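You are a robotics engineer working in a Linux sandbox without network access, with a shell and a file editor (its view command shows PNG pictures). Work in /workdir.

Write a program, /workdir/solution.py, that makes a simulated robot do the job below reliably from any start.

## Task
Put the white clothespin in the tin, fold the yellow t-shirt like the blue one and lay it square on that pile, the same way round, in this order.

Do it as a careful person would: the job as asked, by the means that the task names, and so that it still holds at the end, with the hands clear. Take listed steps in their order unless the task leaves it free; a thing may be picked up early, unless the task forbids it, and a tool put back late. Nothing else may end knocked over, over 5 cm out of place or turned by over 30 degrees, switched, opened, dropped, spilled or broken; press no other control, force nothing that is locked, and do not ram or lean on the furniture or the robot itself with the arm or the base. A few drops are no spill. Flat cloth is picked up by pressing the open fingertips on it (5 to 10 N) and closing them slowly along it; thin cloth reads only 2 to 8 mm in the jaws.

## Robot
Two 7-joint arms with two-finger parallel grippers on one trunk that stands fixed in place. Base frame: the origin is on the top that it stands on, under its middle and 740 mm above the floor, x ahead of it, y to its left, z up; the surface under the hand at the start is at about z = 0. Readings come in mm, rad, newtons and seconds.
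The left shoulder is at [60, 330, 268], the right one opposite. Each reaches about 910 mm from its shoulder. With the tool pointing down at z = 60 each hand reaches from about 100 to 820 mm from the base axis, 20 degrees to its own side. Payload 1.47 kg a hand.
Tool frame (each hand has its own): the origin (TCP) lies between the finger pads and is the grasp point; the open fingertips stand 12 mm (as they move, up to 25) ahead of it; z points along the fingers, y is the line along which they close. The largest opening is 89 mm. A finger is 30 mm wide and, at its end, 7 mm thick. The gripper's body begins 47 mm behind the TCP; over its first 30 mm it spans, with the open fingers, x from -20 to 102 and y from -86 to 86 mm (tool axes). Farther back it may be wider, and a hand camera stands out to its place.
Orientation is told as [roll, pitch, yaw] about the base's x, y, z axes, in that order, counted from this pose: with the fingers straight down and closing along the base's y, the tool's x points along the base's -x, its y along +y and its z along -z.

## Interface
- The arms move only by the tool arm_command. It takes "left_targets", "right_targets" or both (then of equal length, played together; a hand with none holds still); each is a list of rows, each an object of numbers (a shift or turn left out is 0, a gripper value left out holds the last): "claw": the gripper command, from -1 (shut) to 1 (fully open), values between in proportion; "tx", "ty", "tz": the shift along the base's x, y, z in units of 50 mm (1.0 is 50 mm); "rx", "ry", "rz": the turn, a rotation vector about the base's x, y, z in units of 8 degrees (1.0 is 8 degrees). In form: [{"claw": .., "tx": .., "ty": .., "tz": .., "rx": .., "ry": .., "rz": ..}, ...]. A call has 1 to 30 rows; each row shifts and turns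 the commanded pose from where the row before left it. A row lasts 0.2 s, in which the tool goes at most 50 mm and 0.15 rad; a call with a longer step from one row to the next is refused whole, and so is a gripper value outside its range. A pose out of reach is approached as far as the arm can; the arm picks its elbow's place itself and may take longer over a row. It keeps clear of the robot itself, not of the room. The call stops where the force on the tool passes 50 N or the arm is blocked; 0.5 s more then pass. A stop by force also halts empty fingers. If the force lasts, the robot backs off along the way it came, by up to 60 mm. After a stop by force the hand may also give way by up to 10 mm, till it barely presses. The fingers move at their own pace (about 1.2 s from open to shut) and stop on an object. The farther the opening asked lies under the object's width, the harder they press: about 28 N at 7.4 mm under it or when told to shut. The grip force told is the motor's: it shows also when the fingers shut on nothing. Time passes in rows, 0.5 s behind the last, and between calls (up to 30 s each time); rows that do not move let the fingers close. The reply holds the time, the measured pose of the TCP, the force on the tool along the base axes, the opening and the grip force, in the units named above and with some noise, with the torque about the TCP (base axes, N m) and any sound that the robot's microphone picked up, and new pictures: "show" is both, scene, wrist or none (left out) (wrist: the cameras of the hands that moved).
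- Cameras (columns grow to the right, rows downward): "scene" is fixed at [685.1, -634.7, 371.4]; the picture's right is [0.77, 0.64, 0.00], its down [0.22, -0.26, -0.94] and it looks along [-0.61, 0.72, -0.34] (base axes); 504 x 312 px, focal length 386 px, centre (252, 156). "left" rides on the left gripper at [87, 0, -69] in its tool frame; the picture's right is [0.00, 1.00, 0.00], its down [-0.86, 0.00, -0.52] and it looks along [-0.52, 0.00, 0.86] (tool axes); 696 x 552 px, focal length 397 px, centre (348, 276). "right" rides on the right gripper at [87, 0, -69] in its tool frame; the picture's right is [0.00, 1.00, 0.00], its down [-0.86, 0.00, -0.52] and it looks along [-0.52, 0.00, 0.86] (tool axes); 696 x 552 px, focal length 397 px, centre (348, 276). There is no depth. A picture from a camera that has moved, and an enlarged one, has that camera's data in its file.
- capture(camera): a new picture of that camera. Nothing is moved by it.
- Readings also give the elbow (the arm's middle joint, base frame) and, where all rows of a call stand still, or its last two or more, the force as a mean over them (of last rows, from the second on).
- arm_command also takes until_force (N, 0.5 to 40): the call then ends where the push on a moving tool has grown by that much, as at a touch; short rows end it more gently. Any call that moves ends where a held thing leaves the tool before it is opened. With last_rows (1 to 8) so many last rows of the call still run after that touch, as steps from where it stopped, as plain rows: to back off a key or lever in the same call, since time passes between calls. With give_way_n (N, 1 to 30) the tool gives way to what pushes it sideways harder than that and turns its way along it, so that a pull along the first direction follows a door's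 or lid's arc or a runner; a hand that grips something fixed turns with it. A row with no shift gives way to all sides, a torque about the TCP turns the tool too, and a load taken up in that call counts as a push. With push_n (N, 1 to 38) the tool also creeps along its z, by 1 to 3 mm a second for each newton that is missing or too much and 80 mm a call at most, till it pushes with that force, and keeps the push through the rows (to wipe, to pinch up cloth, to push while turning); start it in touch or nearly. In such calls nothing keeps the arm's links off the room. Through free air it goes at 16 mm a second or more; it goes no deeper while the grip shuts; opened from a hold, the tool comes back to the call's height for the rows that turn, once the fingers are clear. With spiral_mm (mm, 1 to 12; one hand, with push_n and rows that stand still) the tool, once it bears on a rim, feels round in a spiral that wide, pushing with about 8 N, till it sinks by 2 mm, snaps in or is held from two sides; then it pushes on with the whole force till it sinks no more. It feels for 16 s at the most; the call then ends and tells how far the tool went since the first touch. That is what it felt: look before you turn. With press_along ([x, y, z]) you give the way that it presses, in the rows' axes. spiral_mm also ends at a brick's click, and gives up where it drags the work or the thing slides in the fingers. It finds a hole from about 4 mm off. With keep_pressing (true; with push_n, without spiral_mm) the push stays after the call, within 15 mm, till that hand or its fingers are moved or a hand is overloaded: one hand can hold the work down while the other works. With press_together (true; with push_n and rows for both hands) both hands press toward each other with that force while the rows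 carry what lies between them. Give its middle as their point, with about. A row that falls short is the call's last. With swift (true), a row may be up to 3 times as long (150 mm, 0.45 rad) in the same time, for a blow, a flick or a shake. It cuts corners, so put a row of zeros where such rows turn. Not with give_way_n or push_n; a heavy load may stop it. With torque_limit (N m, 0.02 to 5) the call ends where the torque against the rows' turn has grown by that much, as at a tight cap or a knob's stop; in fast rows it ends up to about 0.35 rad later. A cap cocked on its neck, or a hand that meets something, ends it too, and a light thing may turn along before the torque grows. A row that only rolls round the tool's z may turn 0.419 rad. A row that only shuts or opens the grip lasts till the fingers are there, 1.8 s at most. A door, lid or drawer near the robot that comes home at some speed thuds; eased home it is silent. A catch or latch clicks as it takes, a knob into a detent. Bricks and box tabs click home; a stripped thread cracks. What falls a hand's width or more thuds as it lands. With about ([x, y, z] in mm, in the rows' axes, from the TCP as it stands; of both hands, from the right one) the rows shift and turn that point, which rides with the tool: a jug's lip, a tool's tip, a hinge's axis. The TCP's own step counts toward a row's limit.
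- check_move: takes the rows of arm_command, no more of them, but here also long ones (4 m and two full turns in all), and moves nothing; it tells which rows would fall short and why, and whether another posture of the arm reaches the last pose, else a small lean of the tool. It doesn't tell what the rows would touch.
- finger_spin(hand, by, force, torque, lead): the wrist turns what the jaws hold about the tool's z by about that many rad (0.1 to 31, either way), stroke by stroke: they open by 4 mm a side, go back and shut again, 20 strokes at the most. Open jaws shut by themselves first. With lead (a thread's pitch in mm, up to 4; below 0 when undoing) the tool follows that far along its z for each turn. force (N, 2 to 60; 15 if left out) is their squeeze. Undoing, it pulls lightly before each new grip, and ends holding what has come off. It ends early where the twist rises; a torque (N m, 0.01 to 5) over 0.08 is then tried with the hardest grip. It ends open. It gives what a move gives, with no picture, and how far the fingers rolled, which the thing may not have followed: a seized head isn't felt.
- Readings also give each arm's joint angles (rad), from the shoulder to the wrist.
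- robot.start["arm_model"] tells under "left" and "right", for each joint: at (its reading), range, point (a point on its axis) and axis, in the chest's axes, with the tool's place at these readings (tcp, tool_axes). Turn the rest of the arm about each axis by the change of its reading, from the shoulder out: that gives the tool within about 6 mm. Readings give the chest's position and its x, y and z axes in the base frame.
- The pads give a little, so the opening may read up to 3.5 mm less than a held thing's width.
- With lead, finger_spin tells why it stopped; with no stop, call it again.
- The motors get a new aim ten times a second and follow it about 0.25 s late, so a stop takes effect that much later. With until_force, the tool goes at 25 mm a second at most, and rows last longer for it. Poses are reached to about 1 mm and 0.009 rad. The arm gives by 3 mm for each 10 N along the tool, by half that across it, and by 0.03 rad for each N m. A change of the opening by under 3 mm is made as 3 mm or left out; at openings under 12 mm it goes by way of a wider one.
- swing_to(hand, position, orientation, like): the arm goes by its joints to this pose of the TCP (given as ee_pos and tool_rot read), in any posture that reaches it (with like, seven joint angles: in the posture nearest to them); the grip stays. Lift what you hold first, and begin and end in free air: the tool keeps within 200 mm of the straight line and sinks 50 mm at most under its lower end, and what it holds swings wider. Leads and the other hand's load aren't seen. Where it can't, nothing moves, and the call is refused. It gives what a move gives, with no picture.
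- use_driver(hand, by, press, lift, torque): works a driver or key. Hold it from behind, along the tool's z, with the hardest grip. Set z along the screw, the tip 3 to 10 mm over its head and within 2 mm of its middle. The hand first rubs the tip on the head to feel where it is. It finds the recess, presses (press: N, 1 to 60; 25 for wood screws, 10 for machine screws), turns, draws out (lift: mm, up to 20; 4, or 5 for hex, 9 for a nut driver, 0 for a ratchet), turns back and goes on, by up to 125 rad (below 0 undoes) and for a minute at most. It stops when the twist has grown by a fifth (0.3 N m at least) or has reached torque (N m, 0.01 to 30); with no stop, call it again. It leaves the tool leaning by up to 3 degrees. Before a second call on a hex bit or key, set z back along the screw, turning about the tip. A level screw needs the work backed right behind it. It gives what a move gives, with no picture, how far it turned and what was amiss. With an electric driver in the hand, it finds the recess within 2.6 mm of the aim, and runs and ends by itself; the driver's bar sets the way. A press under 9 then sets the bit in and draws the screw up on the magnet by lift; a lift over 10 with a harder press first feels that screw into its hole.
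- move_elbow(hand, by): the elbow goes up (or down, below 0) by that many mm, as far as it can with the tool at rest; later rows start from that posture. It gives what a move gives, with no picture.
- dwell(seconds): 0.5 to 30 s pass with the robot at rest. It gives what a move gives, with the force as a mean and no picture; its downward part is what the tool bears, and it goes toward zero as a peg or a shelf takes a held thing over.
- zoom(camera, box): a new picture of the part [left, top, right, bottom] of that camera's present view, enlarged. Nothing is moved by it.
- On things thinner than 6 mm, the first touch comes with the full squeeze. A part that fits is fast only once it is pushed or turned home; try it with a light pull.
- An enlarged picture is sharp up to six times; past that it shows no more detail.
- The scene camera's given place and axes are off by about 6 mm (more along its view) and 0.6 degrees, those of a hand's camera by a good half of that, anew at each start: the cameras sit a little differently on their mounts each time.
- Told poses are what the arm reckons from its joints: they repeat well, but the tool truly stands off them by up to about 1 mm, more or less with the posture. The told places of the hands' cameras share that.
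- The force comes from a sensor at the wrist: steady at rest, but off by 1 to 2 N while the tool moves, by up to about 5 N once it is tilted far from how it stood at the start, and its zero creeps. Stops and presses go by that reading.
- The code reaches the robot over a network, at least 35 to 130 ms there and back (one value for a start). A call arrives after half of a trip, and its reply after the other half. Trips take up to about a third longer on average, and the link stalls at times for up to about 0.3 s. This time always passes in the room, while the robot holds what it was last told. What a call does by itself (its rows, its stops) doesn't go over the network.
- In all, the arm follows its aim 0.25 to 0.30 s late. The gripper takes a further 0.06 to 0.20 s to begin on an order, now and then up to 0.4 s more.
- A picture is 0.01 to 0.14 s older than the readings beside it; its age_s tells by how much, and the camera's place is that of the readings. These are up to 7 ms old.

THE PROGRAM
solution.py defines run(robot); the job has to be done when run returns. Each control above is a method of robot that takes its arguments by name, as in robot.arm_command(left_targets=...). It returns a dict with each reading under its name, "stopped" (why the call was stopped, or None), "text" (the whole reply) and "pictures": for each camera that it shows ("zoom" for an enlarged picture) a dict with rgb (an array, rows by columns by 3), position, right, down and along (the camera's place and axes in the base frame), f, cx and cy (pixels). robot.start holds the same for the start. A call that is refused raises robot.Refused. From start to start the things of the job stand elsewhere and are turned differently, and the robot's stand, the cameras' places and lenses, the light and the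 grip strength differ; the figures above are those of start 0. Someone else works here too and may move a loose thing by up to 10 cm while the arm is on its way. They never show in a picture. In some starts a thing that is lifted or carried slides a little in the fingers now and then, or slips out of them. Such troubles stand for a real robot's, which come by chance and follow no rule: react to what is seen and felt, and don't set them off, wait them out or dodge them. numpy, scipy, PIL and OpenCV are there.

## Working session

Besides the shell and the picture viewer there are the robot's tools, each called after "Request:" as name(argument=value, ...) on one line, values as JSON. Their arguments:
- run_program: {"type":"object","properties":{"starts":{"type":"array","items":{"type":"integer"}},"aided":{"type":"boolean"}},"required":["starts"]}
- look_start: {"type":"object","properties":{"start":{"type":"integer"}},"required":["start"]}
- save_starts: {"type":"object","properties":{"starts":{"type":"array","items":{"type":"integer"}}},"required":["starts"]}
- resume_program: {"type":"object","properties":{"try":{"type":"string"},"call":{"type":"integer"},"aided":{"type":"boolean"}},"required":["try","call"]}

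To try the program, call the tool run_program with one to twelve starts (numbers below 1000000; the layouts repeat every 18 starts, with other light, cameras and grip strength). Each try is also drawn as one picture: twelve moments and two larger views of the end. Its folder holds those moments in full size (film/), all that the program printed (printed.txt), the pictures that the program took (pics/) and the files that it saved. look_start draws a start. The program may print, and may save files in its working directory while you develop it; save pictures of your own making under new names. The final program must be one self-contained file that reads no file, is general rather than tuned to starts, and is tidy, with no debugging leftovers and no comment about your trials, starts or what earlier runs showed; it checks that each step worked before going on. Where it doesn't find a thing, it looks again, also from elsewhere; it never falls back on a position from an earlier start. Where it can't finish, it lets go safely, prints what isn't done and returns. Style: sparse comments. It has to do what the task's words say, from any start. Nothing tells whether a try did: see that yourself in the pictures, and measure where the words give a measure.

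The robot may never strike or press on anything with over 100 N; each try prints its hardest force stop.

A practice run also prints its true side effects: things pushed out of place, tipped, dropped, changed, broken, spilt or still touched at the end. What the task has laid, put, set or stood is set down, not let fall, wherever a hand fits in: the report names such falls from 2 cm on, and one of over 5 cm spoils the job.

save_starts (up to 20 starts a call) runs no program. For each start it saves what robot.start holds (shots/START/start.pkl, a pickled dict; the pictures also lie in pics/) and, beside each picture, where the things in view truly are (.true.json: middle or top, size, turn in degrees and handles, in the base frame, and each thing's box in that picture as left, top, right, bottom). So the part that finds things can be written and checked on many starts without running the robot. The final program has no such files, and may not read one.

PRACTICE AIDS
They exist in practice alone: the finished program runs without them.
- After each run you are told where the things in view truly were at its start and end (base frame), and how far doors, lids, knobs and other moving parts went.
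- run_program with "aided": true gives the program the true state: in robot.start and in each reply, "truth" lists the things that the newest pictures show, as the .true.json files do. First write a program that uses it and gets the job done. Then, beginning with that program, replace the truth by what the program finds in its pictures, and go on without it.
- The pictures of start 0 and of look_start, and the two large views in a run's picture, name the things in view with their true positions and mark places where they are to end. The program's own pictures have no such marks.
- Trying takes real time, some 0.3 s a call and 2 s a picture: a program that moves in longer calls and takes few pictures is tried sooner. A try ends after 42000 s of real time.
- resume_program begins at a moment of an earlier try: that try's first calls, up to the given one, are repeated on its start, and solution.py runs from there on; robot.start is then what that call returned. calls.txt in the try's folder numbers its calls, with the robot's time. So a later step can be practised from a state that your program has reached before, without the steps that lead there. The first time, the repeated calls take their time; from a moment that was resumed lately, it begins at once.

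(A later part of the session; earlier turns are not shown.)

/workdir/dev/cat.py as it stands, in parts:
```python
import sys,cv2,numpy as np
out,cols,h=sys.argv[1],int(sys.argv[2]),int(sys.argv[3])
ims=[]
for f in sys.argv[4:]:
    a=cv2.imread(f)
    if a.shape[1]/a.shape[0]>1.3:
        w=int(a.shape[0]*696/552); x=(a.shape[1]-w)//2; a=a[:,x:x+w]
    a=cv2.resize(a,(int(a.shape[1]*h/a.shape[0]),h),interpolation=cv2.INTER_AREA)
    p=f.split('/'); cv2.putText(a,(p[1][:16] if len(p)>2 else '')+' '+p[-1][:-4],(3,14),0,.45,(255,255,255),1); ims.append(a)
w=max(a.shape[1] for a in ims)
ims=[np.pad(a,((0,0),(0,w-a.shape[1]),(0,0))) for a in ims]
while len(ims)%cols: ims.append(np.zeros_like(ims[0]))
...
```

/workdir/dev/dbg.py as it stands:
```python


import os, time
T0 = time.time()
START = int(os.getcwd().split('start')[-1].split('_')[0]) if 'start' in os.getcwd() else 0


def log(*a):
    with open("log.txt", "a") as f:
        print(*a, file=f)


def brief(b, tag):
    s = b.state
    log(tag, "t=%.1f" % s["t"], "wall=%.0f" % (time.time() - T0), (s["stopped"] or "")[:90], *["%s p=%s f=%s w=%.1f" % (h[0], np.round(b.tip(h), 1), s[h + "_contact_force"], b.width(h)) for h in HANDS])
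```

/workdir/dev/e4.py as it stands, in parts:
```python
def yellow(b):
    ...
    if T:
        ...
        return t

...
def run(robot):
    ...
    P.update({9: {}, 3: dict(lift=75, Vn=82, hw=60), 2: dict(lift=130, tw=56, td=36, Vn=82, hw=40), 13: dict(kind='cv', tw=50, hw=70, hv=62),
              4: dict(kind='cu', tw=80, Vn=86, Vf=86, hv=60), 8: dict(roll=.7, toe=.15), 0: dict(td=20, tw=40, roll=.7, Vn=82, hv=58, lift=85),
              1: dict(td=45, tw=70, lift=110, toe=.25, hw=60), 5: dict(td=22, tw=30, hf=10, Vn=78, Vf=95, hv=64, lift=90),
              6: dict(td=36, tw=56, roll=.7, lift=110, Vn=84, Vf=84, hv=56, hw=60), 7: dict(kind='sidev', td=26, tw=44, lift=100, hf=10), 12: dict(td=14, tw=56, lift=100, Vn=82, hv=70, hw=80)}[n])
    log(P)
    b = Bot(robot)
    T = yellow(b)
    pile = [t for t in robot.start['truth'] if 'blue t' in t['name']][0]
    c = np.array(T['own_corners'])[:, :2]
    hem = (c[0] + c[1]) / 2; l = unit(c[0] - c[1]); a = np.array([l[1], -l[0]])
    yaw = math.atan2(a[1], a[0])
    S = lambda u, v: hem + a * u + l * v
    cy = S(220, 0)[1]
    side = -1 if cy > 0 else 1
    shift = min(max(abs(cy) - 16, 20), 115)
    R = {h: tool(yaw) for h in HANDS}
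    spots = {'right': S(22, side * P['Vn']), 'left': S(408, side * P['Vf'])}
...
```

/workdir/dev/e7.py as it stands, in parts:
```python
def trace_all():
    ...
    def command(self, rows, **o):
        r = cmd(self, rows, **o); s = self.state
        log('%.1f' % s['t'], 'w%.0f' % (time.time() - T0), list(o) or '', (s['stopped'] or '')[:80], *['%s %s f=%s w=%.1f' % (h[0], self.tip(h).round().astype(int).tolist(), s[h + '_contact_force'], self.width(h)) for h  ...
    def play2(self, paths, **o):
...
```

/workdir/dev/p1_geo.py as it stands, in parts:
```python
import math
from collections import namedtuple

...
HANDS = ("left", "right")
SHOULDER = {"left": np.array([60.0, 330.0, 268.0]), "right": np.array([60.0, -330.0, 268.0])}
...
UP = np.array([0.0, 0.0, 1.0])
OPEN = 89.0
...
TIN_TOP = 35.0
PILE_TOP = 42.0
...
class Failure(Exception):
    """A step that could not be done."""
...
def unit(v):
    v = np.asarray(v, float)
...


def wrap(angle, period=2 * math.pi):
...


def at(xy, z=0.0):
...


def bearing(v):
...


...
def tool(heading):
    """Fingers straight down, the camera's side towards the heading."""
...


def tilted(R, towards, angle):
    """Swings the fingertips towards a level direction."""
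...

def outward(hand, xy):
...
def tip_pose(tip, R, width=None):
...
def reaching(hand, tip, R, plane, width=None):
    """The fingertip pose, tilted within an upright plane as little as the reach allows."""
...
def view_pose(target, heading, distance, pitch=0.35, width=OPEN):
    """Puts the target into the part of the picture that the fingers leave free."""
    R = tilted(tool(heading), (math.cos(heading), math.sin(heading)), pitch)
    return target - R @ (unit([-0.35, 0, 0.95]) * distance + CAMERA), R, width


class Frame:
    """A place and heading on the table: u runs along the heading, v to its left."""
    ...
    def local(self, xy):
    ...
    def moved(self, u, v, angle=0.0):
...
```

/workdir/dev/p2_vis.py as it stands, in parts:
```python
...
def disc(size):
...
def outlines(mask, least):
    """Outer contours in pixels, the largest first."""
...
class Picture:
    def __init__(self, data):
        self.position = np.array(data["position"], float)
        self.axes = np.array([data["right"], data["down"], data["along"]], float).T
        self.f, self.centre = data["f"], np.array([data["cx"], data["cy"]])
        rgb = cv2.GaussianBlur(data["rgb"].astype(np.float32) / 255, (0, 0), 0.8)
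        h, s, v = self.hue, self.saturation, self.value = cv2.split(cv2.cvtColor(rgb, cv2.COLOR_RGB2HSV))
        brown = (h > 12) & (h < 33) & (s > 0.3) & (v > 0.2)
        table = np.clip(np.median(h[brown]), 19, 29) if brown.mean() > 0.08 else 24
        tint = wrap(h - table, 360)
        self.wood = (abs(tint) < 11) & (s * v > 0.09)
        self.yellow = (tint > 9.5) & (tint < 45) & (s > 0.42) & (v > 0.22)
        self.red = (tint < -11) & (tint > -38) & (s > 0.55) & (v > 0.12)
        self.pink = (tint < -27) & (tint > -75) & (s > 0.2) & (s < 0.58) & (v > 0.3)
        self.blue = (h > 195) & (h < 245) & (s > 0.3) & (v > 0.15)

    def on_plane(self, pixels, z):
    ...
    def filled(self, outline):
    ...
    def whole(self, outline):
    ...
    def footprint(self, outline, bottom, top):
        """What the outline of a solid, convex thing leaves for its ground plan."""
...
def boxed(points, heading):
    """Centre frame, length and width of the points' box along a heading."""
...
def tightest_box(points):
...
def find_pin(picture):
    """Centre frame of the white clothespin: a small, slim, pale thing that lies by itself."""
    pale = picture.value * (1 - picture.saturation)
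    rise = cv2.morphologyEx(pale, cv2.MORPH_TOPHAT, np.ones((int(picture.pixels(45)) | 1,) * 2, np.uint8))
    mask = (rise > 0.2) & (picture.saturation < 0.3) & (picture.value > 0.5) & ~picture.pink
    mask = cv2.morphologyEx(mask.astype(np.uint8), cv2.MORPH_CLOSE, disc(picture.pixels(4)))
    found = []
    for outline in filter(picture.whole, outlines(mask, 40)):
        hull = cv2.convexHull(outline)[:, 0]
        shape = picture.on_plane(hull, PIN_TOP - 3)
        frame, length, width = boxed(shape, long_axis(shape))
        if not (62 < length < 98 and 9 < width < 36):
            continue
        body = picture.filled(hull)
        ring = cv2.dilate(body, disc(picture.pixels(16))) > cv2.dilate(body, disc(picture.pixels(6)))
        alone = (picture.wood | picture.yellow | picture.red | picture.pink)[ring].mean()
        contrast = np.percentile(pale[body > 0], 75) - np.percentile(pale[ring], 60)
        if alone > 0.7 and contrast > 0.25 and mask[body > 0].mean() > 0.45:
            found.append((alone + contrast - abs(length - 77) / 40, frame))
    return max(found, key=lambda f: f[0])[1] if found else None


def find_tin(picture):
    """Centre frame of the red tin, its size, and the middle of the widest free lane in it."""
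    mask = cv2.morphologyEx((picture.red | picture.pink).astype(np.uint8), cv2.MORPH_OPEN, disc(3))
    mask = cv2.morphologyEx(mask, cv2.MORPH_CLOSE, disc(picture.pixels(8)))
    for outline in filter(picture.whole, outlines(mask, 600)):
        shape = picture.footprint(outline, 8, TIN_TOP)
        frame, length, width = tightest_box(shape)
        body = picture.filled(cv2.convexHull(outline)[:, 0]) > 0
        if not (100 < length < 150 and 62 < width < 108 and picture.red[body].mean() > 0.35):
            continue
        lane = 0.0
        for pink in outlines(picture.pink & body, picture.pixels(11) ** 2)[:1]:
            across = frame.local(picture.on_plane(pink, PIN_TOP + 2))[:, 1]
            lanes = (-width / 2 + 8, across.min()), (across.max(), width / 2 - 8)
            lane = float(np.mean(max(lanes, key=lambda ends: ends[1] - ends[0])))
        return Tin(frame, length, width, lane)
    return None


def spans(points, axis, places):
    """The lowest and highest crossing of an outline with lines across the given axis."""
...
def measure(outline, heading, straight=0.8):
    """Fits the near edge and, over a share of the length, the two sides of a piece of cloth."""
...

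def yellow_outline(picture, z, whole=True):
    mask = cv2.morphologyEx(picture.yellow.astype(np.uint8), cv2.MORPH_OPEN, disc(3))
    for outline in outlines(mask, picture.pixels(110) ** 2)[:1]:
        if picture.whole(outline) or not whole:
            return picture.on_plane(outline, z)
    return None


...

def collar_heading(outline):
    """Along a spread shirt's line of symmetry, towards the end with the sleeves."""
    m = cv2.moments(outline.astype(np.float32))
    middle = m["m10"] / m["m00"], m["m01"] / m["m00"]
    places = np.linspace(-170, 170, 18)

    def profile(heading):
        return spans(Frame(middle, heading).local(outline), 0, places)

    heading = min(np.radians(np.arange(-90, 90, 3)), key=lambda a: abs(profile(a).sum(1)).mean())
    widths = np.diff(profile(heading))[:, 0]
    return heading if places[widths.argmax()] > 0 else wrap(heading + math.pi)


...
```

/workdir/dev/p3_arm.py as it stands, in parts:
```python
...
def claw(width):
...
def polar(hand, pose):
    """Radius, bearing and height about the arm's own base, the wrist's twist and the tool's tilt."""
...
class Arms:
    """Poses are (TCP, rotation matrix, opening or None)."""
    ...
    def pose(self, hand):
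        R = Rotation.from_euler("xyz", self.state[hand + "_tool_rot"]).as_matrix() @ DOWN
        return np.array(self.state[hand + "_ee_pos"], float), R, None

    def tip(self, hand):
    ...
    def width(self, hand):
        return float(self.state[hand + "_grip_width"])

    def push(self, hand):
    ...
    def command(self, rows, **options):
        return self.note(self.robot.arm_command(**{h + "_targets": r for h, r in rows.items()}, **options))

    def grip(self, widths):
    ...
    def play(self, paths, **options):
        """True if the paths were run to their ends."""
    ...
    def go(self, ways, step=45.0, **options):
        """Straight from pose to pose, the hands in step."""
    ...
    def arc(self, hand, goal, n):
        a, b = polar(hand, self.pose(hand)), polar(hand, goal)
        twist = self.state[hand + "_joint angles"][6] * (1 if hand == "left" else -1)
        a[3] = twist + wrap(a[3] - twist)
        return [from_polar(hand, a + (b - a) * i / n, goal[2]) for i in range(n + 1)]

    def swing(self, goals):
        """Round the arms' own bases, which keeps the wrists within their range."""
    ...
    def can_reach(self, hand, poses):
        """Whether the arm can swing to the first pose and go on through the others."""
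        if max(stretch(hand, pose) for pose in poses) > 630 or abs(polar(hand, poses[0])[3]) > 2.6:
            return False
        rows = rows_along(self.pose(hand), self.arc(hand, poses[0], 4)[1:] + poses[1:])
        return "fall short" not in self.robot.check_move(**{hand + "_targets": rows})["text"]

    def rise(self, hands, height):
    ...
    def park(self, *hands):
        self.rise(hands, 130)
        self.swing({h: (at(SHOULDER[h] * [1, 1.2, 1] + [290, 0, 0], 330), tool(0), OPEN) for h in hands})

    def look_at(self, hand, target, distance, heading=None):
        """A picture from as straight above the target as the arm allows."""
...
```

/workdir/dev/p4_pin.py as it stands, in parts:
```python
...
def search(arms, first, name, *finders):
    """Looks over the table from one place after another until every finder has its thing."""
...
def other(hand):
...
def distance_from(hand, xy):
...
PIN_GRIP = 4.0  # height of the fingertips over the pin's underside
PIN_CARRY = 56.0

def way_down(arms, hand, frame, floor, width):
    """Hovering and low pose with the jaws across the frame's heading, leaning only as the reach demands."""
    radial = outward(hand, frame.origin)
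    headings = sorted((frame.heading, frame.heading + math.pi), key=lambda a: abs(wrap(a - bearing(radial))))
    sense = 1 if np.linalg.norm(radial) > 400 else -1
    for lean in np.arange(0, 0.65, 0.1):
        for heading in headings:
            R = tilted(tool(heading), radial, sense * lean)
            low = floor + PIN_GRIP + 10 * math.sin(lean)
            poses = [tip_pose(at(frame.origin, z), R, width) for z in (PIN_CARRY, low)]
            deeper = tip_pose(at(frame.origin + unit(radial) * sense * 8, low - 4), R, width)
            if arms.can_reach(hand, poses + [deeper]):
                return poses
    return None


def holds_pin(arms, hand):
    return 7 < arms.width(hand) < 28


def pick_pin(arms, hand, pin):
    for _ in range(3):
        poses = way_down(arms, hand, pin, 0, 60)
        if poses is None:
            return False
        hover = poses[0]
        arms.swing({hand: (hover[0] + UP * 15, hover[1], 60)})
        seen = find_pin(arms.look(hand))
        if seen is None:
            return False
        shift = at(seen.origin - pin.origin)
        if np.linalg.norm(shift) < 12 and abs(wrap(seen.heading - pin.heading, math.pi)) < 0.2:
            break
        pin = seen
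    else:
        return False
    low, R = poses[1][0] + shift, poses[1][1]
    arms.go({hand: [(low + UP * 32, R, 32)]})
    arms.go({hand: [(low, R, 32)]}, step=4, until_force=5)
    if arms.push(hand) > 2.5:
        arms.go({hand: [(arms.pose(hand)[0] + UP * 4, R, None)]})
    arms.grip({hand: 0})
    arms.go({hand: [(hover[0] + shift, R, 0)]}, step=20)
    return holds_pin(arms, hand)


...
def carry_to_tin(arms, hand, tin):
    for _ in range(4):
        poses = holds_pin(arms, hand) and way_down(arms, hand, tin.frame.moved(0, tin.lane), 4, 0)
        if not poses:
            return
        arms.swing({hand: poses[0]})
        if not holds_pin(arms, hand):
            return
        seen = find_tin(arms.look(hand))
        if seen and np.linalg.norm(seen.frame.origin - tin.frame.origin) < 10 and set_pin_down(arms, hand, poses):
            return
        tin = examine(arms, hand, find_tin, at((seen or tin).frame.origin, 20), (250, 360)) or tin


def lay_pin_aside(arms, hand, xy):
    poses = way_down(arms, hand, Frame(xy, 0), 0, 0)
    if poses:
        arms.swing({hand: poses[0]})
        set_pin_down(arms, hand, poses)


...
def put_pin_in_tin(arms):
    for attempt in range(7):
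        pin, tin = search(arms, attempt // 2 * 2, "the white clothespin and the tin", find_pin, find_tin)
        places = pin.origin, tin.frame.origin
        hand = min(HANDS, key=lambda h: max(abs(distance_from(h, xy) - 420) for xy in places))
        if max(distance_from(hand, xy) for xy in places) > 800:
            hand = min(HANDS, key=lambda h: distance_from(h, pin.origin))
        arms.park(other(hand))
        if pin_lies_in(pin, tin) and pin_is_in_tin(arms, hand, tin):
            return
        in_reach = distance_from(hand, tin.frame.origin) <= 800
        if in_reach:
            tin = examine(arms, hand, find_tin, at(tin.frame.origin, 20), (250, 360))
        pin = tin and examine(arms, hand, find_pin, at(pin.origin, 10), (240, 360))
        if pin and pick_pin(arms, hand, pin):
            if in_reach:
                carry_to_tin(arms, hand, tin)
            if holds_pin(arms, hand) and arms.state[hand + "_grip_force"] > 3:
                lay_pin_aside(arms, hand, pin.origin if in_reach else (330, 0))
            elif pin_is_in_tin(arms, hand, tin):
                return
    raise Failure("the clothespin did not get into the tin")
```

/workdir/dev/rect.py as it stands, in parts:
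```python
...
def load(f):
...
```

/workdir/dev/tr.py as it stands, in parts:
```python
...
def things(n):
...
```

```bash
cd /workdir; python3 - <<'EOF'
s=open('dev/p2_vis.py').read()
s=s.replace('''        self.red = (tint < -11) & (tint > -38) & (s > 0.55) & (v > 0.12)
        self.pink = (tint < -27) & (tint > -75) & (s > 0.2) & (s < 0.58) & (v > 0.3)
''','''        self.red = (tint < -11) & (tint > -80) & (s > 0.22) & (v > 0.1)  # pink as well
''')
s=s.replace("& (picture.value > 0.5) & ~picture.pink","& (picture.value > 0.45) & ~picture.red")
s=s.replace("(picture.wood | picture.yellow | picture.red | picture.pink)[ring]","(picture.wood | picture.yellow | picture.red)[ring]")
s=s.replace('''        if alone > 0.7 and contrast > 0.25 and mask[body > 0].mean() > 0.45:
''','''        white = (mask & body > 0) & (picture.saturation < 0.23)
        if alone > 0.7 and contrast > 0.25 and white.sum() > 0.33 * body.sum():
''').replace("(mask & body > 0)","((mask & body) > 0)")
old=s[s.index('    mask = cv2.morphologyEx((picture.red | picture.pink)'):s.index('            across = frame.local')]
s=s.replace(old,'''    mask = cv2.morphologyEx((picture.red & (picture.saturation > 0.3)).astype(np.uint8), cv2.MORPH_OPEN, disc(3))
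    mask = cv2.morphologyEx(mask, cv2.MORPH_CLOSE, disc(picture.pixels(8)))
    for outline in filter(picture.whole, outlines(mask, 600)):
        frame, length, width = tightest_box(picture.footprint(outline, 8, TIN_TOP))
        body = picture.filled(cv2.convexHull(outline)[:, 0]) > 0
        red = body & picture.red
        if not (100 < length < 150 and 62 < width < 108 and red.sum() > 0.55 * body.sum()):
            continue
        hue = wrap(picture.hue, 360)
        pinker = red & (hue < np.median(hue[red]) - 10) & (picture.value > np.median(picture.value[red]))
        lane = 0.0
        for pink in outlines(pinker, picture.pixels(11) ** 2)[:1]:
''')
old=s[s.index('def yellow_outline'):s.index('def collar_heading')]
s=s.replace(old,'''def yellow_outline(picture):
    mask = cv2.morphologyEx(picture.yellow.astype(np.uint8), cv2.MORPH_OPEN, disc(3))
    return next(iter(outlines(mask, picture.pixels(110) ** 2)), None)


def find_yellow(picture):
    outline = yellow_outline(picture)
    return None if outline is None else boxed(picture.on_plane(outline, 3), 0)[0]


''')
open('dev/p2_vis.py','w').write(s)

s=open('dev/p3_arm.py').read()
s=s.replace("abs(polar(hand, poses[0])[3]) > 2.6","abs(polar(hand, poses[0])[3]) > 2.95")
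open('dev/p3_arm.py','w').write(s)

s=open('dev/p4_pin.py').read()
old=s[s.index('def way_down'):s.index('def holds_pin')]
s=s.replace(old,'''def way_down(arms, hand, frame, floor, held):
    """Hovering and low pose with the jaws across the frame's heading, leaning only as the reach demands."""
    radial = outward(hand, frame.origin)
    headings = sorted((frame.heading, frame.heading + math.pi), key=lambda a: abs(wrap(a - bearing(radial))))
    sense = 1 if np.linalg.norm(radial) > 400 else -1
    choices = itertools.product(np.arange(0, 0.65, 0.1), (0, 0.15, -0.15) if held else (0, 0.25, -0.25, 0.5, -0.5))
    for lean, skew in sorted(choices, key=lambda c: c[0] + 1.5 * abs(c[1])):
        for heading in headings:
            R = tilted(tool(heading + skew), radial, sense * lean)
            z = floor + PIN_GRIP + 10 * math.sin(lean)
            hover = tip_pose(at(frame.origin, PIN_CARRY), R, 0 if held else 60)
            low = tip_pose(at(frame.origin, z), R, 0 if held else 32 + 36 * abs(skew))
            margin = low[0] + at(unit(radial) * sense * 8, -4), R, low[2]
            if arms.can_reach(hand, [hover, low, margin]):
                return hover, low
    return None


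''')
s=s.replace("way_down(arms, hand, pin, 0, 60)","way_down(arms, hand, pin, 0, held=False)")
s=s.replace("way_down(arms, hand, tin.frame.moved(0, tin.lane), 4, 0)","way_down(arms, hand, tin.frame.moved(0, tin.lane), 4, held=True)")
s=s.replace("way_down(arms, hand, Frame(xy, 0), 0, 0)","way_down(arms, hand, Frame(xy, 0), 0, held=True)")
s=s.replace('''    low, R = poses[1][0] + shift, poses[1][1]
    arms.go({hand: [(low + UP * 32, R, 32)]})
    arms.go({hand: [(low, R, 32)]}, step=4, until_force=5)
''','''    low, R, opening = poses[1]
    arms.go({hand: [(low + shift + UP * 32, R, opening)]})
    arms.go({hand: [(low + shift, R, opening)]}, step=4, until_force=5)
''')
open('dev/p4_pin.py','w').write(s)
s=open('dev/p1_geo.py').read()
s=s.replace('import math\n','import itertools\nimport math\n')
open('dev/p1_geo.py','w').write(s)
EOF
cat > dev/p5_shirt.py <<'EOF'


# ---------------------------------------------------------------- the t-shirt

SIDE_BITE = 32.0  # opening for a pinch of the spread shirt
CROSS_BITE = 68.0  # wide enough to gather the folded-in sides as well
CROSS_INSET = 25.0
NEAR_INSET, FAR_INSET = 0.0, 3.0
EDGE_IN, EDGE_OUT = 42.0, 12.0  # the fingers' places on either side of the folded shirt's edge
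EDGE_ROLL = 0.18
DRAG_HEIGHT = 115.0
EDGE_SHARE = 0.47
OVER = 9.0


def nearer(xy):
    return min(HANDS, key=lambda h: distance_from(h, xy))


def middle_of(cloth):
    return cloth.frame(cloth.length / 2, 0)


def see_pile(arms, near=None):
    for attempt in range(4):
        if near is None:
            near = search(arms, attempt + 1, "the folded blue t-shirt", find_blue)[0].origin
        hand = nearer(near)
        arms.park(other(hand))
        for _ in range(3):
            picture = arms.look_at(hand, at(near, PILE_TOP), 360, 0.0)
            pile, patch = (picture and find(picture) for find in (find_pile, find_blue))
            if pile and np.linalg.norm(middle_of(pile) - near) < 30:
                return pile
            near = patch.origin if patch else near
        near = None
    raise Failure("cannot make out the pile")


def see_cloth(arms, hand, near, distance, z, heading=None, straight=0.85):
    """Measures the yellow shirt from above; without a heading it is taken to lie spread."""
    for attempt in range(6):
        arms.park(other(hand))
        picture = arms.look_at(hand, at(near, z), distance, heading or 0.0)
        pixels = picture and yellow_outline(picture)
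        if pixels is None:
            near = search(arms, attempt + 1, "the yellow t-shirt", find_yellow)[0].origin
            continue
        outline = picture.on_plane(pixels, z)
        middle = boxed(outline, heading or 0.0)[0].origin
        if np.linalg.norm(middle - near) < 40:
            if picture.whole(pixels):
                return measure(outline, collar_heading(outline) if heading is None else heading, straight)
            distance += 40
        near = middle
    raise Failure("cannot see the whole yellow t-shirt")


def pinch(arms, poses, force, slide=(0.0, 0.0)):
    """Presses the open fingertips on the cloth and closes them along it; gives the thinnest bite."""
    arms.swing({h: (p + UP * 110, R, w) for h, (p, R, w) in poses.items()})
    arms.go({h: [(p + UP * 40, R, w), (p, R, w)] for h, (p, R, w) in poses.items()})
    for _ in range(5):
        arms.command({h: [{}] * 3 for h in poses}, push_n=force)
        if min(arms.push(h) for h in poses) > 3:
            break
    if any(slide):
        rows = {h: [{"claw": claw(w), "tx": slide[0] / 250, "ty": slide[1] / 250} for w in np.linspace(pose[2], 11, 6)[1:]]
                + [{"claw": -1.0}] for h, pose in poses.items()}
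    else:
        rows = {h: [{"claw": claw(w)} for w in np.linspace(pose[2], 0, 4)[1:]] for h, pose in poses.items()}
    arms.command(rows, push_n=force)
    return min(arms.width(h) for h in poses)


def unpinch(arms, poses):
    arms.grip({h: pose[2] for h, pose in poses.items()})
    arms.rise(poses, 60)


def fold_under(arms, spots, rotations, inward, bite, layers, lift, taut, rest):
    """Lifts the cloth by the fold line until the flap hangs, then lays it back so that the flap trails underneath.

    lift is the height and the way inward at the top, and the way inward at the end."""
    height, top, end = lift
    middle = np.mean(list(spots.values()), 0)

    def pose(hand, way, z, width=0, pull=taut):
        xy = spots[hand] + inward * way + unit(spots[hand] - middle) * pull / 2
        return reaching(hand, at(xy, z), rotations[hand], inward, width)

    for attempt in range(3):
        poses = {h: pose(h, 0, rest - 4, min(bite + 8 * attempt, 84), 0) for h in spots}
        thinnest = pinch(arms, poses, 7 + attempt)
        if thinnest > layers or (attempt == 2 and thinnest > 1.2):
            break
        unpinch(arms, poses)
    else:
        raise Failure("cannot get hold of the t-shirt")
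    arms.go({h: [pose(h, 0, 15, 0, 0), pose(h, top / 2, height * 0.55), pose(h, top, height),
                 pose(h, (top + end) / 2, (height + rest) / 2), pose(h, end, rest)] for h in spots}, step=32)
    if max(arms.tip(h)[2] for h in spots) > rest + 15:
        arms.go({h: [pose(h, end, rest + 4)] for h in spots}, step=25)
    release = 18 + bite / 4
    arms.grip({h: release for h in spots})
    arms.go({h: [pose(h, end - 20, rest + 8, release), pose(h, end - 35, rest + 50, release)] for h in spots}, step=25)


def fold_side(arms, frame, length, side, half, shift, height):
    """Folds one side under along a line `half` from the middle; gives the shirt's expected new middle."""
    ends = frame(22, side * (half - NEAR_INSET)), frame(length - 40, side * (half - FAR_INSET))
    spots = dict(zip(("right", "left"), ends))
    rotations = {h: tool(frame.heading) for h in spots}
    fold_under(arms, spots, rotations, -side * frame.left, SIDE_BITE, 1.2, (height, height - 13 - shift, -shift), 6, 8)
    return frame(length / 2, side * (shift + SIDE_BITE / 2))


def fold_sides(arms, shirt, half):
    """The side away from the robot's middle goes last, as the first fold also draws the shirt to the middle."""
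    frame, length, kept = shirt.frame, shirt.length, shirt.width / 2
    offset = middle_of(shirt)[1]
    first = -1 if offset * frame.left[1] > 0 else 1
    shift = float(np.clip(abs(offset) - 16, 20, 115))
    for side, height, straight in ((first, 165, 0.5), (-first, 145, 0.85)):
        for _ in range(3):
            near = fold_side(arms, frame, length, side, half, shift, height)
            near = near - side * frame.left * (80 if side == first else 0)
            shift = 0
            cloth = see_cloth(arms, "left", near, 540, 5, frame.heading, straight)
            frame = cloth.frame.moved(0, side * (kept - cloth.width / 2))
            reach = (side * cloth.outline[:, 1]).max() + cloth.width / 2 - kept
            if reach < half + 25:
                break
        else:
            raise Failure("a side of the t-shirt does not stay folded")
        kept = cloth.width - kept
    return cloth


def fold_in_half(arms, strip):
    """Folds the hem half under the collar half; gives the expected middle of the result."""
    frame, u = strip.frame, strip.length / 2 - 7
    right, left = spans(strip.outline, 0, [u])[0]
    sides = {"left": (left - CROSS_INSET, 1), "right": (right + CROSS_INSET, -1)}
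    spots = {h: frame(u, v) for h, (v, _) in sides.items()}
    rotations = {h: tool(frame.heading + sense * math.pi / 2) for h, (_, sense) in sides.items()}
    fold_under(arms, spots, rotations, frame.ahead, CROSS_BITE, 6.5, (u + 21 - CROSS_BITE / 2, u - 14, -30), 3, 12)
    return frame(u * 1.5 - 20 - CROSS_BITE / 2, 0)


def lay_on_pile(arms, hand, packet, pile):
    """Takes the folded shirt by the middle of one side and draws it up over the pile; False if the hold is poor."""
    side = 1 if packet.frame.local(middle_of(pile))[1] > 0 else -1
    u = EDGE_SHARE * packet.length
    edge = spans(packet.outline, 0, [u])[0, int(side > 0)]
    goal = pile.frame.moved((pile.length - packet.length) / 2, 0)

    def pose(frame, beyond, z, width=0, roll=EDGE_ROLL):
        R = tilted(tool(frame.heading), -side * frame.left, roll)
        return reaching(hand, at(frame(u, edge + side * beyond), z), R, frame.left, width)

    # Only the outer finger travels, so that the layers under the inner one don't shift.
    bite = EDGE_IN + EDGE_OUT
    held = 5.5 - EDGE_IN
    poses = {hand: pose(packet.frame, (EDGE_OUT - EDGE_IN) / 2, 13, bite)}
    thickness = pinch(arms, poses, 9, -side * packet.frame.left * (bite - 11) / 2)

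    def let_go(frame, beyond, z):
        arms.play({hand: [pose(frame, beyond + (w - 11) / 2, z, w) for w in np.linspace(11, 70, 6)[1:]]})
        arms.rise([hand], z + 60)

    if thickness < 6.2:
        let_go(packet.frame, held, 10)
        return False
    run_up = min(230.0, side * -goal.local(packet.frame(u, 0))[1] - 40)
    arms.go({hand: [pose(packet.frame, held, 22), pose(packet.frame, held + 15, DRAG_HEIGHT, roll=0)]}, step=20)
    arms.go({hand: [pose(goal, held - way, DRAG_HEIGHT, roll=0) for way in (run_up, 120)]}, step=25)
    arms.go({hand: [pose(goal, held - 30, DRAG_HEIGHT, roll=0), pose(goal, held + OVER, PILE_TOP + 20)]}, step=20)
    let_go(goal, held + OVER, PILE_TOP + 20)
    return True


def fold_and_stack(arms):
    pile = see_pile(arms)
    near = search(arms, 1, "the yellow t-shirt", find_yellow)[0].origin
    shirt = see_cloth(arms, "left", near, 560, 3, straight=0.5)
    strip = fold_sides(arms, shirt, pile.width / 2)
    near = fold_in_half(arms, strip)
    pile = see_pile(arms, middle_of(pile))
    hand = nearer(middle_of(pile))
    for _ in range(4):
        packet = see_cloth(arms, hand, near, 360, 18, strip.frame.heading, 0.8)
        if lay_on_pile(arms, hand, packet, pile):
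            break
        near = middle_of(packet)
    else:
        raise Failure("cannot get hold of the folded t-shirt")
    return see_cloth(arms, hand, middle_of(pile), 360, PILE_TOP + 18, pile.frame.heading, 0.8)
EOF
python3 - <<'EOF'
s=open('/workdir/dev/p3_arm.py').read()
s=s.replace('''        self.rise(hands, 130)
        self.swing({h: (at(SHOULDER[h] * [1, 1.2, 1] + [290, 0, 0], 330), tool(0), OPEN) for h in hands})
''','''        goals = {h: (at(SHOULDER[h] * [1, 1.2, 1] + [290, 0, 0], 330), tool(0), OPEN) for h in hands}
        if any(np.linalg.norm(self.pose(h)[0] - goal[0]) > 10 for h, goal in goals.items()):
            self.rise(hands, 130)
            self.swing(goals)
''')
open('/workdir/dev/p3_arm.py','w').write(s)
EOF
cat > dev/t8.py <<'EOF'
for f in ('p1_geo','p2_vis'): exec(open(f'dev/{f}.py').read())
import sys,glob; sys.path.insert(0,'dev')
from rect import load
for d in sorted(glob.glob('runs/012*')):
    r=[]
    for f in sorted(glob.glob(d+'/pics/*.png'))[:22]:
        if 'scene' in f or '000_' in f: continue
        p=Picture(load(f)); pin,tin=find_pin(p),find_tin(p)
        r.append(f[-13:-4].strip('/')+(' P(%.0f,%.0f)'%tuple(pin.origin) if pin else '')+(' T(%.0f,%.0f,%.0f)'%(*tin.frame.origin,tin.lane) if tin else ''))
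    print(d[5:],' | '.join(r))
    f=sorted(glob.glob(d+'/pics/*_left.png'))[-1]; p=Picture(load(f)); o=yellow_outline(p)
    if o is not None and p.position[2]>500:
        w=p.on_plane(o,3); c=measure(w,collar_heading(w),.5); print('   shirt',p.whole(o),c.frame.origin.round(),round(math.degrees(c.frame.heading),1),round(c.length),round(c.width))
EOF
python3 dev/t8.py; grep -h "find_pile" runs/012*/log.txt; python3 dev/cat.py out/a.png 4 280 $(for n in 36 43 50 52; do ls runs/012_start$n/pics/*_left.png | tail -1; done)
```

```text
012_start36 003_left T(224,247,-9) | 004_right P(359,-297) | 008_right T(223,246,-9) | 012_right P(358,-298) | 016_right P(359,-299) | 025_right T(223,246,-10) | 036_right P(214,244) T(223,246,-9) | 038_left | 043_left T(225,256,-10) | 046_left P(214,245) T(225,245,-9)
   shirt False [189. -64.] 7.4 449 331
012_start41 003_left P(39,89) T(120,598,-9) | 007_left T(118,602,9) | 013_left P(44,95) | 022_left P(39,88) T(119,599,8) | 027_left T(118,603,9) | 033_left P(44,95) | 042_left P(46,95) | 043_right | 046_left T(120,596,9) | 051_left T(118,602,9) | 057_left P(43,95) | 066_left P(46,95) | 067_right | 070_left T(119,596,9) | 075_left T(119,602,9) | 081_left P(44,95) | 091_left T(115,594,10) | 092_right P(282,-709) | 096_right
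012_start43 003_left T(63,165,-12) | 004_right P(326,-311) T(67,172,-10) | 008_right T(60,168,-9) | 012_right P(324,-312) | 016_right P(324,-312) | 026_right T(60,167,-10) | 038_right P(49,164) T(60,167,-9) | 041_left T(65,165,0) | 049_left P(50,163) T(64,166,0) | 054_left P(51,164) T(65,163,-10)
   shirt False [ 134. -122.] 6.9 413 334
012_start48 003_left T(277,212,-9) | 004_right P(240,-368) | 009_right T(274,209,-9) | 014_right P(240,-369) | 018_right P(241,-370) | 027_right T(275,206,-10) | 038_right P(267,204) T(275,209,-9) | 041_right P(266,204) T(274,209,-9) | 043_left P(269,207) T(277,212,-9) | 048_right P(267,204) T(275,209,-9) | 052_right P(266,204) T(274,209,-9) | 055_right P(266,204) T(274,209,-9) | 058_right P(267,204) T(275,208,-9) | 061_right P(266,205) T(274,209,-9) | 064_left P(269,204) T(276,206,-9) | 065_right | 067_left | 068_right P(269,212) T(277,212,-10) | 071_left
012_start50 003_left T(249,395,9) | 004_right P(61,-178) | 010_left T(248,398,9) | 015_left P(64,-182) | 023_left P(69,-181) | 033_left T(241,395,9) | 046_left P(238,397) T(248,398,9) | 048_left P(238,396) T(250,396,9) | 053_left P(237,396) T(250,395,9) | 056_left P(239,397) T(249,393,10)
   shirt True [141. -20.] 7.1 450 332
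012_start52 003_left P(71,-86) T(206,373,-9) | 010_left T(205,372,-9) | 015_left P(70,-87) | 019_left P(76,-88) | 034_left P(190,344) T(210,373,-9) | 048_left P(196,367) T(205,372,-8) | 051_left P(195,370) T(205,375,-9) | 055_left P(195,370) T(205,374,-9) | 059_left P(196,372) T(207,374,-9)
   shirt True [182.  32.] 6.7 452 333
   find_pile Cloth(F(360,376,-4) 215x174 v -89..90)
   find_pile Cloth(F(304,270,15) 215x174 v -89..90)
   find_pile Cloth(F(382,403,-2) 215x174 v -89..90)
   find_pile Cloth(F(357,471,-1) 214x174 v -90..90)
```

View /workdir/out/a.png

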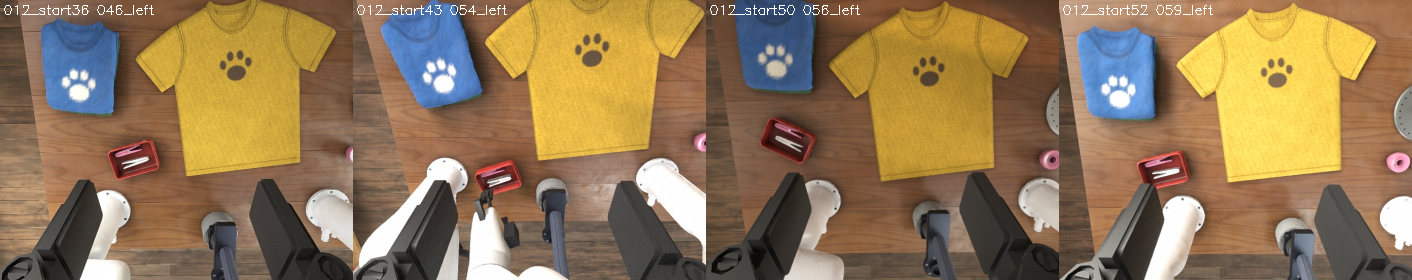

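```bash
cd /workdir; python3 - <<'EOF'
for f in ('p1_geo','p2_vis'): exec(open(f'dev/{f}.py').read())
import sys,glob; sys.path.insert(0,'dev')
from rect import load
src=open('dev/p2_vis.py').read().replace("            found.append((alone","            print('   len %.0f wid %.0f alone %.2f contrast %.2f fill %.2f pale %.2f'%(length,width,alone,contrast,white.sum()/body.sum(),np.percentile(pale[body>0],75)))\n            found.append((alone")
exec(src)
for f in ['41/092_right','41/003_left','41/013_left','36/004_right','36/012_right','36/016_right','36/036_right','43/049_left','50/004_right','50/015_left','50/023_left','50/046_left','52/003_left','52/019_left','52/048_left','48/068_right']:
    print(f,end=''); find_pin(Picture(load('runs/012_start'+f.replace('/','/pics/')+'.png')))
EOF
python3 dev/cat.py out/a.png 1 420 runs/012_start41/pics/092_right.png
```

```text
41/092_right   len 69 wid 21 alone 1.00 contrast 0.49 fill 0.86 pale 0.74
41/003_left   len 79 wid 34 alone 0.91 contrast 0.45 fill 0.58 pale 0.85
41/013_left   len 79 wid 18 alone 1.00 contrast 0.65 fill 0.72 pale 0.82
36/004_right   len 79 wid 22 alone 1.00 contrast 0.74 fill 0.83 pale 0.96
36/012_right   len 80 wid 18 alone 1.00 contrast 0.74 fill 0.76 pale 0.93
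36/016_right   len 85 wid 18 alone 1.00 contrast 0.71 fill 0.73 pale 0.99
36/036_right   len 81 wid 19 alone 1.00 contrast 0.78 fill 0.76 pale 0.93
43/049_left   len 78 wid 35 alone 1.00 contrast 0.56 fill 0.94 pale 0.84
50/004_right   len 80 wid 19 alone 1.00 contrast 0.59 fill 0.77 pale 0.85
50/015_left   len 77 wid 20 alone 1.00 contrast 0.70 fill 0.83 pale 0.93
50/023_left   len 80 wid 18 alone 1.00 contrast 0.63 fill 0.72 pale 0.94
50/046_left   len 78 wid 18 alone 1.00 contrast 0.58 fill 0.79 pale 0.69
52/003_left   len 78 wid 36 alone 1.00 contrast 0.63 fill 0.95 pale 0.92
52/019_left   len 83 wid 18 alone 1.00 contrast 0.74 fill 0.74 pale 0.99
52/048_left   len 80 wid 23 alone 1.00 contrast 0.81 fill 0.84 pale 0.95
48/068_right   len 79 wid 19 alone 1.00 contrast 0.74 fill 0.80 pale 0.88
```

View /workdir/out/a.png

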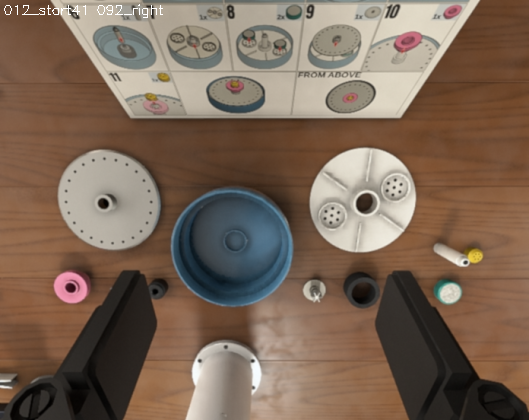

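```bash
cd /workdir; sed -i 's/unit(\[-0.35, 0, 0.95\])/unit([-0.385, 0, 0.923])/' dev/p1_geo.py; sed -i 's/9 < width < 36/9 < width < 42/' dev/p2_vis.py
cat > dev/mock.py <<'EOF'
"""Kinematic stand-in with flat drawn things; only for catching coding errors."""
import sys, math, pickle, numpy as np, cv2, importlib.util, os
from scipy.spatial.transform import Rotation as Rot
os.makedirs('/workdir/out/mock_start%s' % sys.argv[1], exist_ok=True); os.chdir('/workdir/out/mock_start%s' % sys.argv[1])
if os.path.exists('log.txt'): os.remove('log.txt')
spec = importlib.util.spec_from_file_location('s', '/workdir/solution.py'); S = importlib.util.module_from_spec(spec); spec.loader.exec_module(S)
sys.path.insert(0, '/workdir/dev'); from tr import things
N = int(sys.argv[1]); T = things(N); D = np.diag([-1., 1, -1]); FAIL = sys.argv[2:]
def box(F, a, b, c, d): return np.array([F(a, c), F(b, c), F(b, d), F(a, d)])
def fr(t, add=0): return S.Frame(t['centre'], math.radians(t['yaw'] + add))
class Robot:
    class Refused(Exception): pass
    def __init__(s):
        s.start = pickle.load(open(f'/workdir/shots/{N}/start.pkl', 'rb')); s.t = 0
        s.p = {h: np.array(s.start[h + '_ee_pos']) for h in S.HANDS}; s.R = {h: Rot.from_euler('xyz', s.start[h + '_tool_rot']).as_matrix() @ D for h in S.HANDS}
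        s.w = dict(left=88.8, right=88.8); s.j = {h: s.start[h + '_joint angles'][6] for h in S.HANDS}; s.f = dict(left=0, right=0)
        c = np.array(T['yellow t-shirt']['own_corners'])[:, :2]; s.Y = S.Frame((c[0] + c[1]) / 2, S.bearing(c[0] - c[1]) - math.pi / 2)
        s.pin = fr(T['white clothespin']); s.tin = fr(T['red tin']); s.B = fr(T['folded blue t-shirt'], 90); s.stage = 0; s.held = None; s.cut = {}; s.grab = None
    def yellow(s):
        if s.stage >= 3: return box(s.Y, 0, 226, -90, 90), 18 if s.stage == 3 else 60
        h = [(0, 166), (290, 166), (270, 200), (347, 252), (432, 95), (448, 52), (434, 0)]
        uv = np.array(h + [(u, -v) for u, v in h[::-1]], float)
        for side in s.cut: uv[:, 1] = side * np.minimum(side * uv[:, 1], 85)
        return np.array([s.Y(*q) for q in uv]), 3
    def pic(s, h):
        R = s.R[h]; P = s.p[h] + R @ [87, 0, -69]; A = R @ np.array([[0, 1, 0], [-.857, 0, -.516], [-.516, 0, .857]]).T
        im = np.full((552, 696, 3), (150, 105, 72), np.uint8)
        def draw(xy, z, col):
            q = (np.c_[xy, np.full(len(xy), z)] - P) @ A
            if q[:, 2].min() > 5: cv2.fillPoly(im, [(q[:, :2] / q[:, 2:] * 397.3 + [348, 276]).round().astype(np.int32)], col)
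        draw(box(s.B, -107, 107, -87, 87), 37, (90, 130, 200)); draw(box(s.B, -80, -20, -30, 30), 42, (240, 240, 240))
        draw(*s.yellow(), (215, 175, 60))
        for z in (8, 20, 35): draw(box(s.tin, -62, 62, -42, 42), z, (170, 60, 55))
        draw(box(s.tin, -38, 38, 18, 35), 18, (230, 140, 175))
        if not s.held: draw(box(s.pin, -38, 38, -8, 8), 13, (240, 240, 238))
        return dict(rgb=im, position=P, right=A[:, 0], down=A[:, 1], along=A[:, 2], f=397.3, cx=348., cy=276.)
    def reply(s, stopped=None):
        r = dict(stopped=stopped, text='', t=s.t)
        for h in S.HANDS:
            r.update({h + '_ee_pos': s.p[h].tolist(), h + '_tool_rot': Rot.from_matrix(s.R[h] @ D).as_euler('xyz').tolist(), h + '_grip_width': s.w[h], h + '_grip_force': 20 if s.held == h else 0,
                      h + '_contact_force': [0, 0, s.f[h]], h + '_joint angles': [0] * 6 + [s.j[h]]})
        return r
    def capture(s, camera): return dict(s.reply(), pictures={camera: s.pic(camera)})
    def check_move(s, **k): return dict(text='every row is in reach', stopped=None)
    def dwell(s, seconds): return s.reply()
    def arm_command(s, **k):
        hs = [h for h in S.HANDS if h + '_targets' in k]
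        assert len({len(k[h + '_targets']) for h in hs}) == 1
        for h in hs:
            rows = k[h + '_targets']; assert 1 <= len(rows) <= 30; s.f[h] = 7 if 'push_n' in k else 0
            for r in rows:
                d = np.array([r.get(x, 0) for x in ('tx', 'ty', 'tz')]) * 50; w = np.radians(8) * np.array([r.get(x, 0) for x in ('rx', 'ry', 'rz')])
                assert np.linalg.norm(d) <= 50 and np.linalg.norm(w) <= .15, r
                a = S.polar(h, (s.p[h], s.R[h]))[3]; s.p[h] = s.p[h] + d; s.R[h] = Rot.from_rotvec(w).as_matrix() @ s.R[h]
                s.j[h] += S.wrap(S.polar(h, (s.p[h], s.R[h]))[3] - a) * (1 if h == 'left' else -1); assert abs(s.j[h]) < 3.2
                tip = s.p[h] + 25 * s.R[h][:, 2]; assert tip[2] > -3, tip
                if 'claw' in r:
                    want = (r['claw'] + 1) * 44.5
                    if want < 10 and not s.held and not s.grab and tip[2] < 12 and np.linalg.norm(tip[:2] - s.pin.origin) < 12: s.held = h
                    if s.held == h and want > 20: s.held = None; s.pin = S.Frame(tip, S.bearing(s.R[h][:, 0]))
                    if want < 1 and 'push_n' in k and h == hs[0]: s.grab = (h, tip, s.Y.local(tip))
                    if s.grab and s.grab[0] == h and want > 20:
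                        _, t0, uv = s.grab; s.grab = None; m = tip - t0
                        if 'thin' in FAIL: pass
                        elif s.stage < 2: side = np.sign(uv[1]); s.cut[side] = 1; s.Y = s.Y.moved(0, m[:2] @ s.Y.left + 16 * side); s.stage += 1
                        elif s.stage == 2: s.Y = s.Y.moved(157, 0); s.stage = 3
                        else: s.Y = S.Frame(tip, S.bearing(s.R[h][:, 0])).moved(-uv[0], -uv[1] - 9); s.stage = 4
                    s.w[h] = 15.6 if s.held == h else max(want, (0.1 if 'thin' in FAIL else 7.5) if s.grab else 0)
        s.t += .2 * len(rows) + .5
        return s.reply()
r = Robot(); S.run(r); print('t', round(r.t), 'stage', r.stage, 'pin', r.tin.local(r.pin.origin).round(), 'packet', r.B.local(r.Y(113, 0)).round(), round(math.degrees(r.Y.heading - r.B.heading), 1))
EOF
cat > dev/e8run.py <<'EOF'


def run(robot):
    trace_all()
    log(VARIANTS.get(START))
    globals().update(VARIANTS.get(START, {}))
    arms = Arms(robot)
    note = arms.note
    def note2(reply):
        if reply.get('pictures') and reply.get('truth'):
            for t in reply['truth']:
                if 'yellow' in t['name'] or 'blue t' in t['name']: log('   T', t)
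        return note(reply)
    arms.note = note2
    try:
        put_pin_in_tin(arms)
        log('PIN DONE')
        fold_and_stack(arms)
        log('DONE')
    except Failure as e:
        log('FAIL', e)
EOF
echo 'VARIANTS = {}' > dev/var.py
cat > dev/mk.sh <<'EOF'
cd /workdir; cat dev/p1_geo.py dev/p2_vis.py dev/p3_arm.py dev/p4_pin.py dev/p5_shirt.py dev/dbg.py dev/e7.py dev/var.py dev/e8run.py > solution.py
EOF
sh dev/mk.sh; for n in 0 2 7 9 12; do python3 dev/mock.py $n; done; grep -v "^[0-9]" out/mock_start2/log.txt | tr '\n' ';' | sed 's/  */ /g'; echo;  grep -c . out/mock_start*/log.txt
```

```text
t 124 stage 4 pin [ 0. -8.] packet [0. 6.] 0.1
t 132 stage 4 pin [-0. -8.] packet [0. 6.] -0.0
t 124 stage 4 pin [-0. -8.] packet [-0.  6.] -0.1
t 125 stage 4 pin [-0. -8.] packet [0. 6.] -0.1
t 123 stage 4 pin [-0. -8.] packet [0. 6.] -0.1
None; find_pin F(119,121,-5); find_tin Tin(F(117,619,63) 125x86 lane 9); find_tin Tin(F(117,619,63) 125x84 lane 8); find_pin F(119,121,-5); find_pin F(119,121,-5); pick_pin True; find_tin Tin(F(117,619,63) 124x84 lane 8); set_pin_down True; find_pin F(110,623,63); find_tin Tin(F(117,619,63) 124x85 lane 8); pin_is_in_tin True;PIN DONE; find_blue F(456,660,0); find_pile Cloth(F(349,647,8) 214x174 v -87..87); find_blue F(455,662,0); find_yellow F(402,294,0); see_cloth Cloth(F(186,233,7) 448x333 v -252..252); pinch .; see_cloth Cloth(F(199,143,7) 446x250 v -126..210); pinch .; see_cloth Cloth(F(202,119,7) 446x169 v -86..86); pinch .; find_pile Cloth(F(349,647,8) 214x174 v -87..87); find_blue F(455,662,0); see_cloth Cloth(F(356,137,7) 226x180 v -91..91); pinch .; see_cloth Cloth(F(343,653,8) 226x180 v -91..90);DONE;
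out/mock_start0/log.txt:99
out/mock_start12/log.txt:99
out/mock_start2/log.txt:97
out/mock_start7/log.txt:99
out/mock_start9/log.txt:99
```

```bash
cd /workdir; echo 'VARIANTS = {57: dict(CROSS_BITE=78.), 71: dict(EDGE_ROLL=.26), 64: dict(DRAG_HEIGHT=130.), 60: dict(CROSS_BITE=60.), 62: dict(NEAR_INSET=4.), 67: dict(EDGE_IN=34., EDGE_ROLL=.24), 58: dict(CROSS_INSET=32.), 61: dict(EDGE_SHARE=.42)}' > dev/var.py; sh dev/mk.sh
```

```text
(no output)
```

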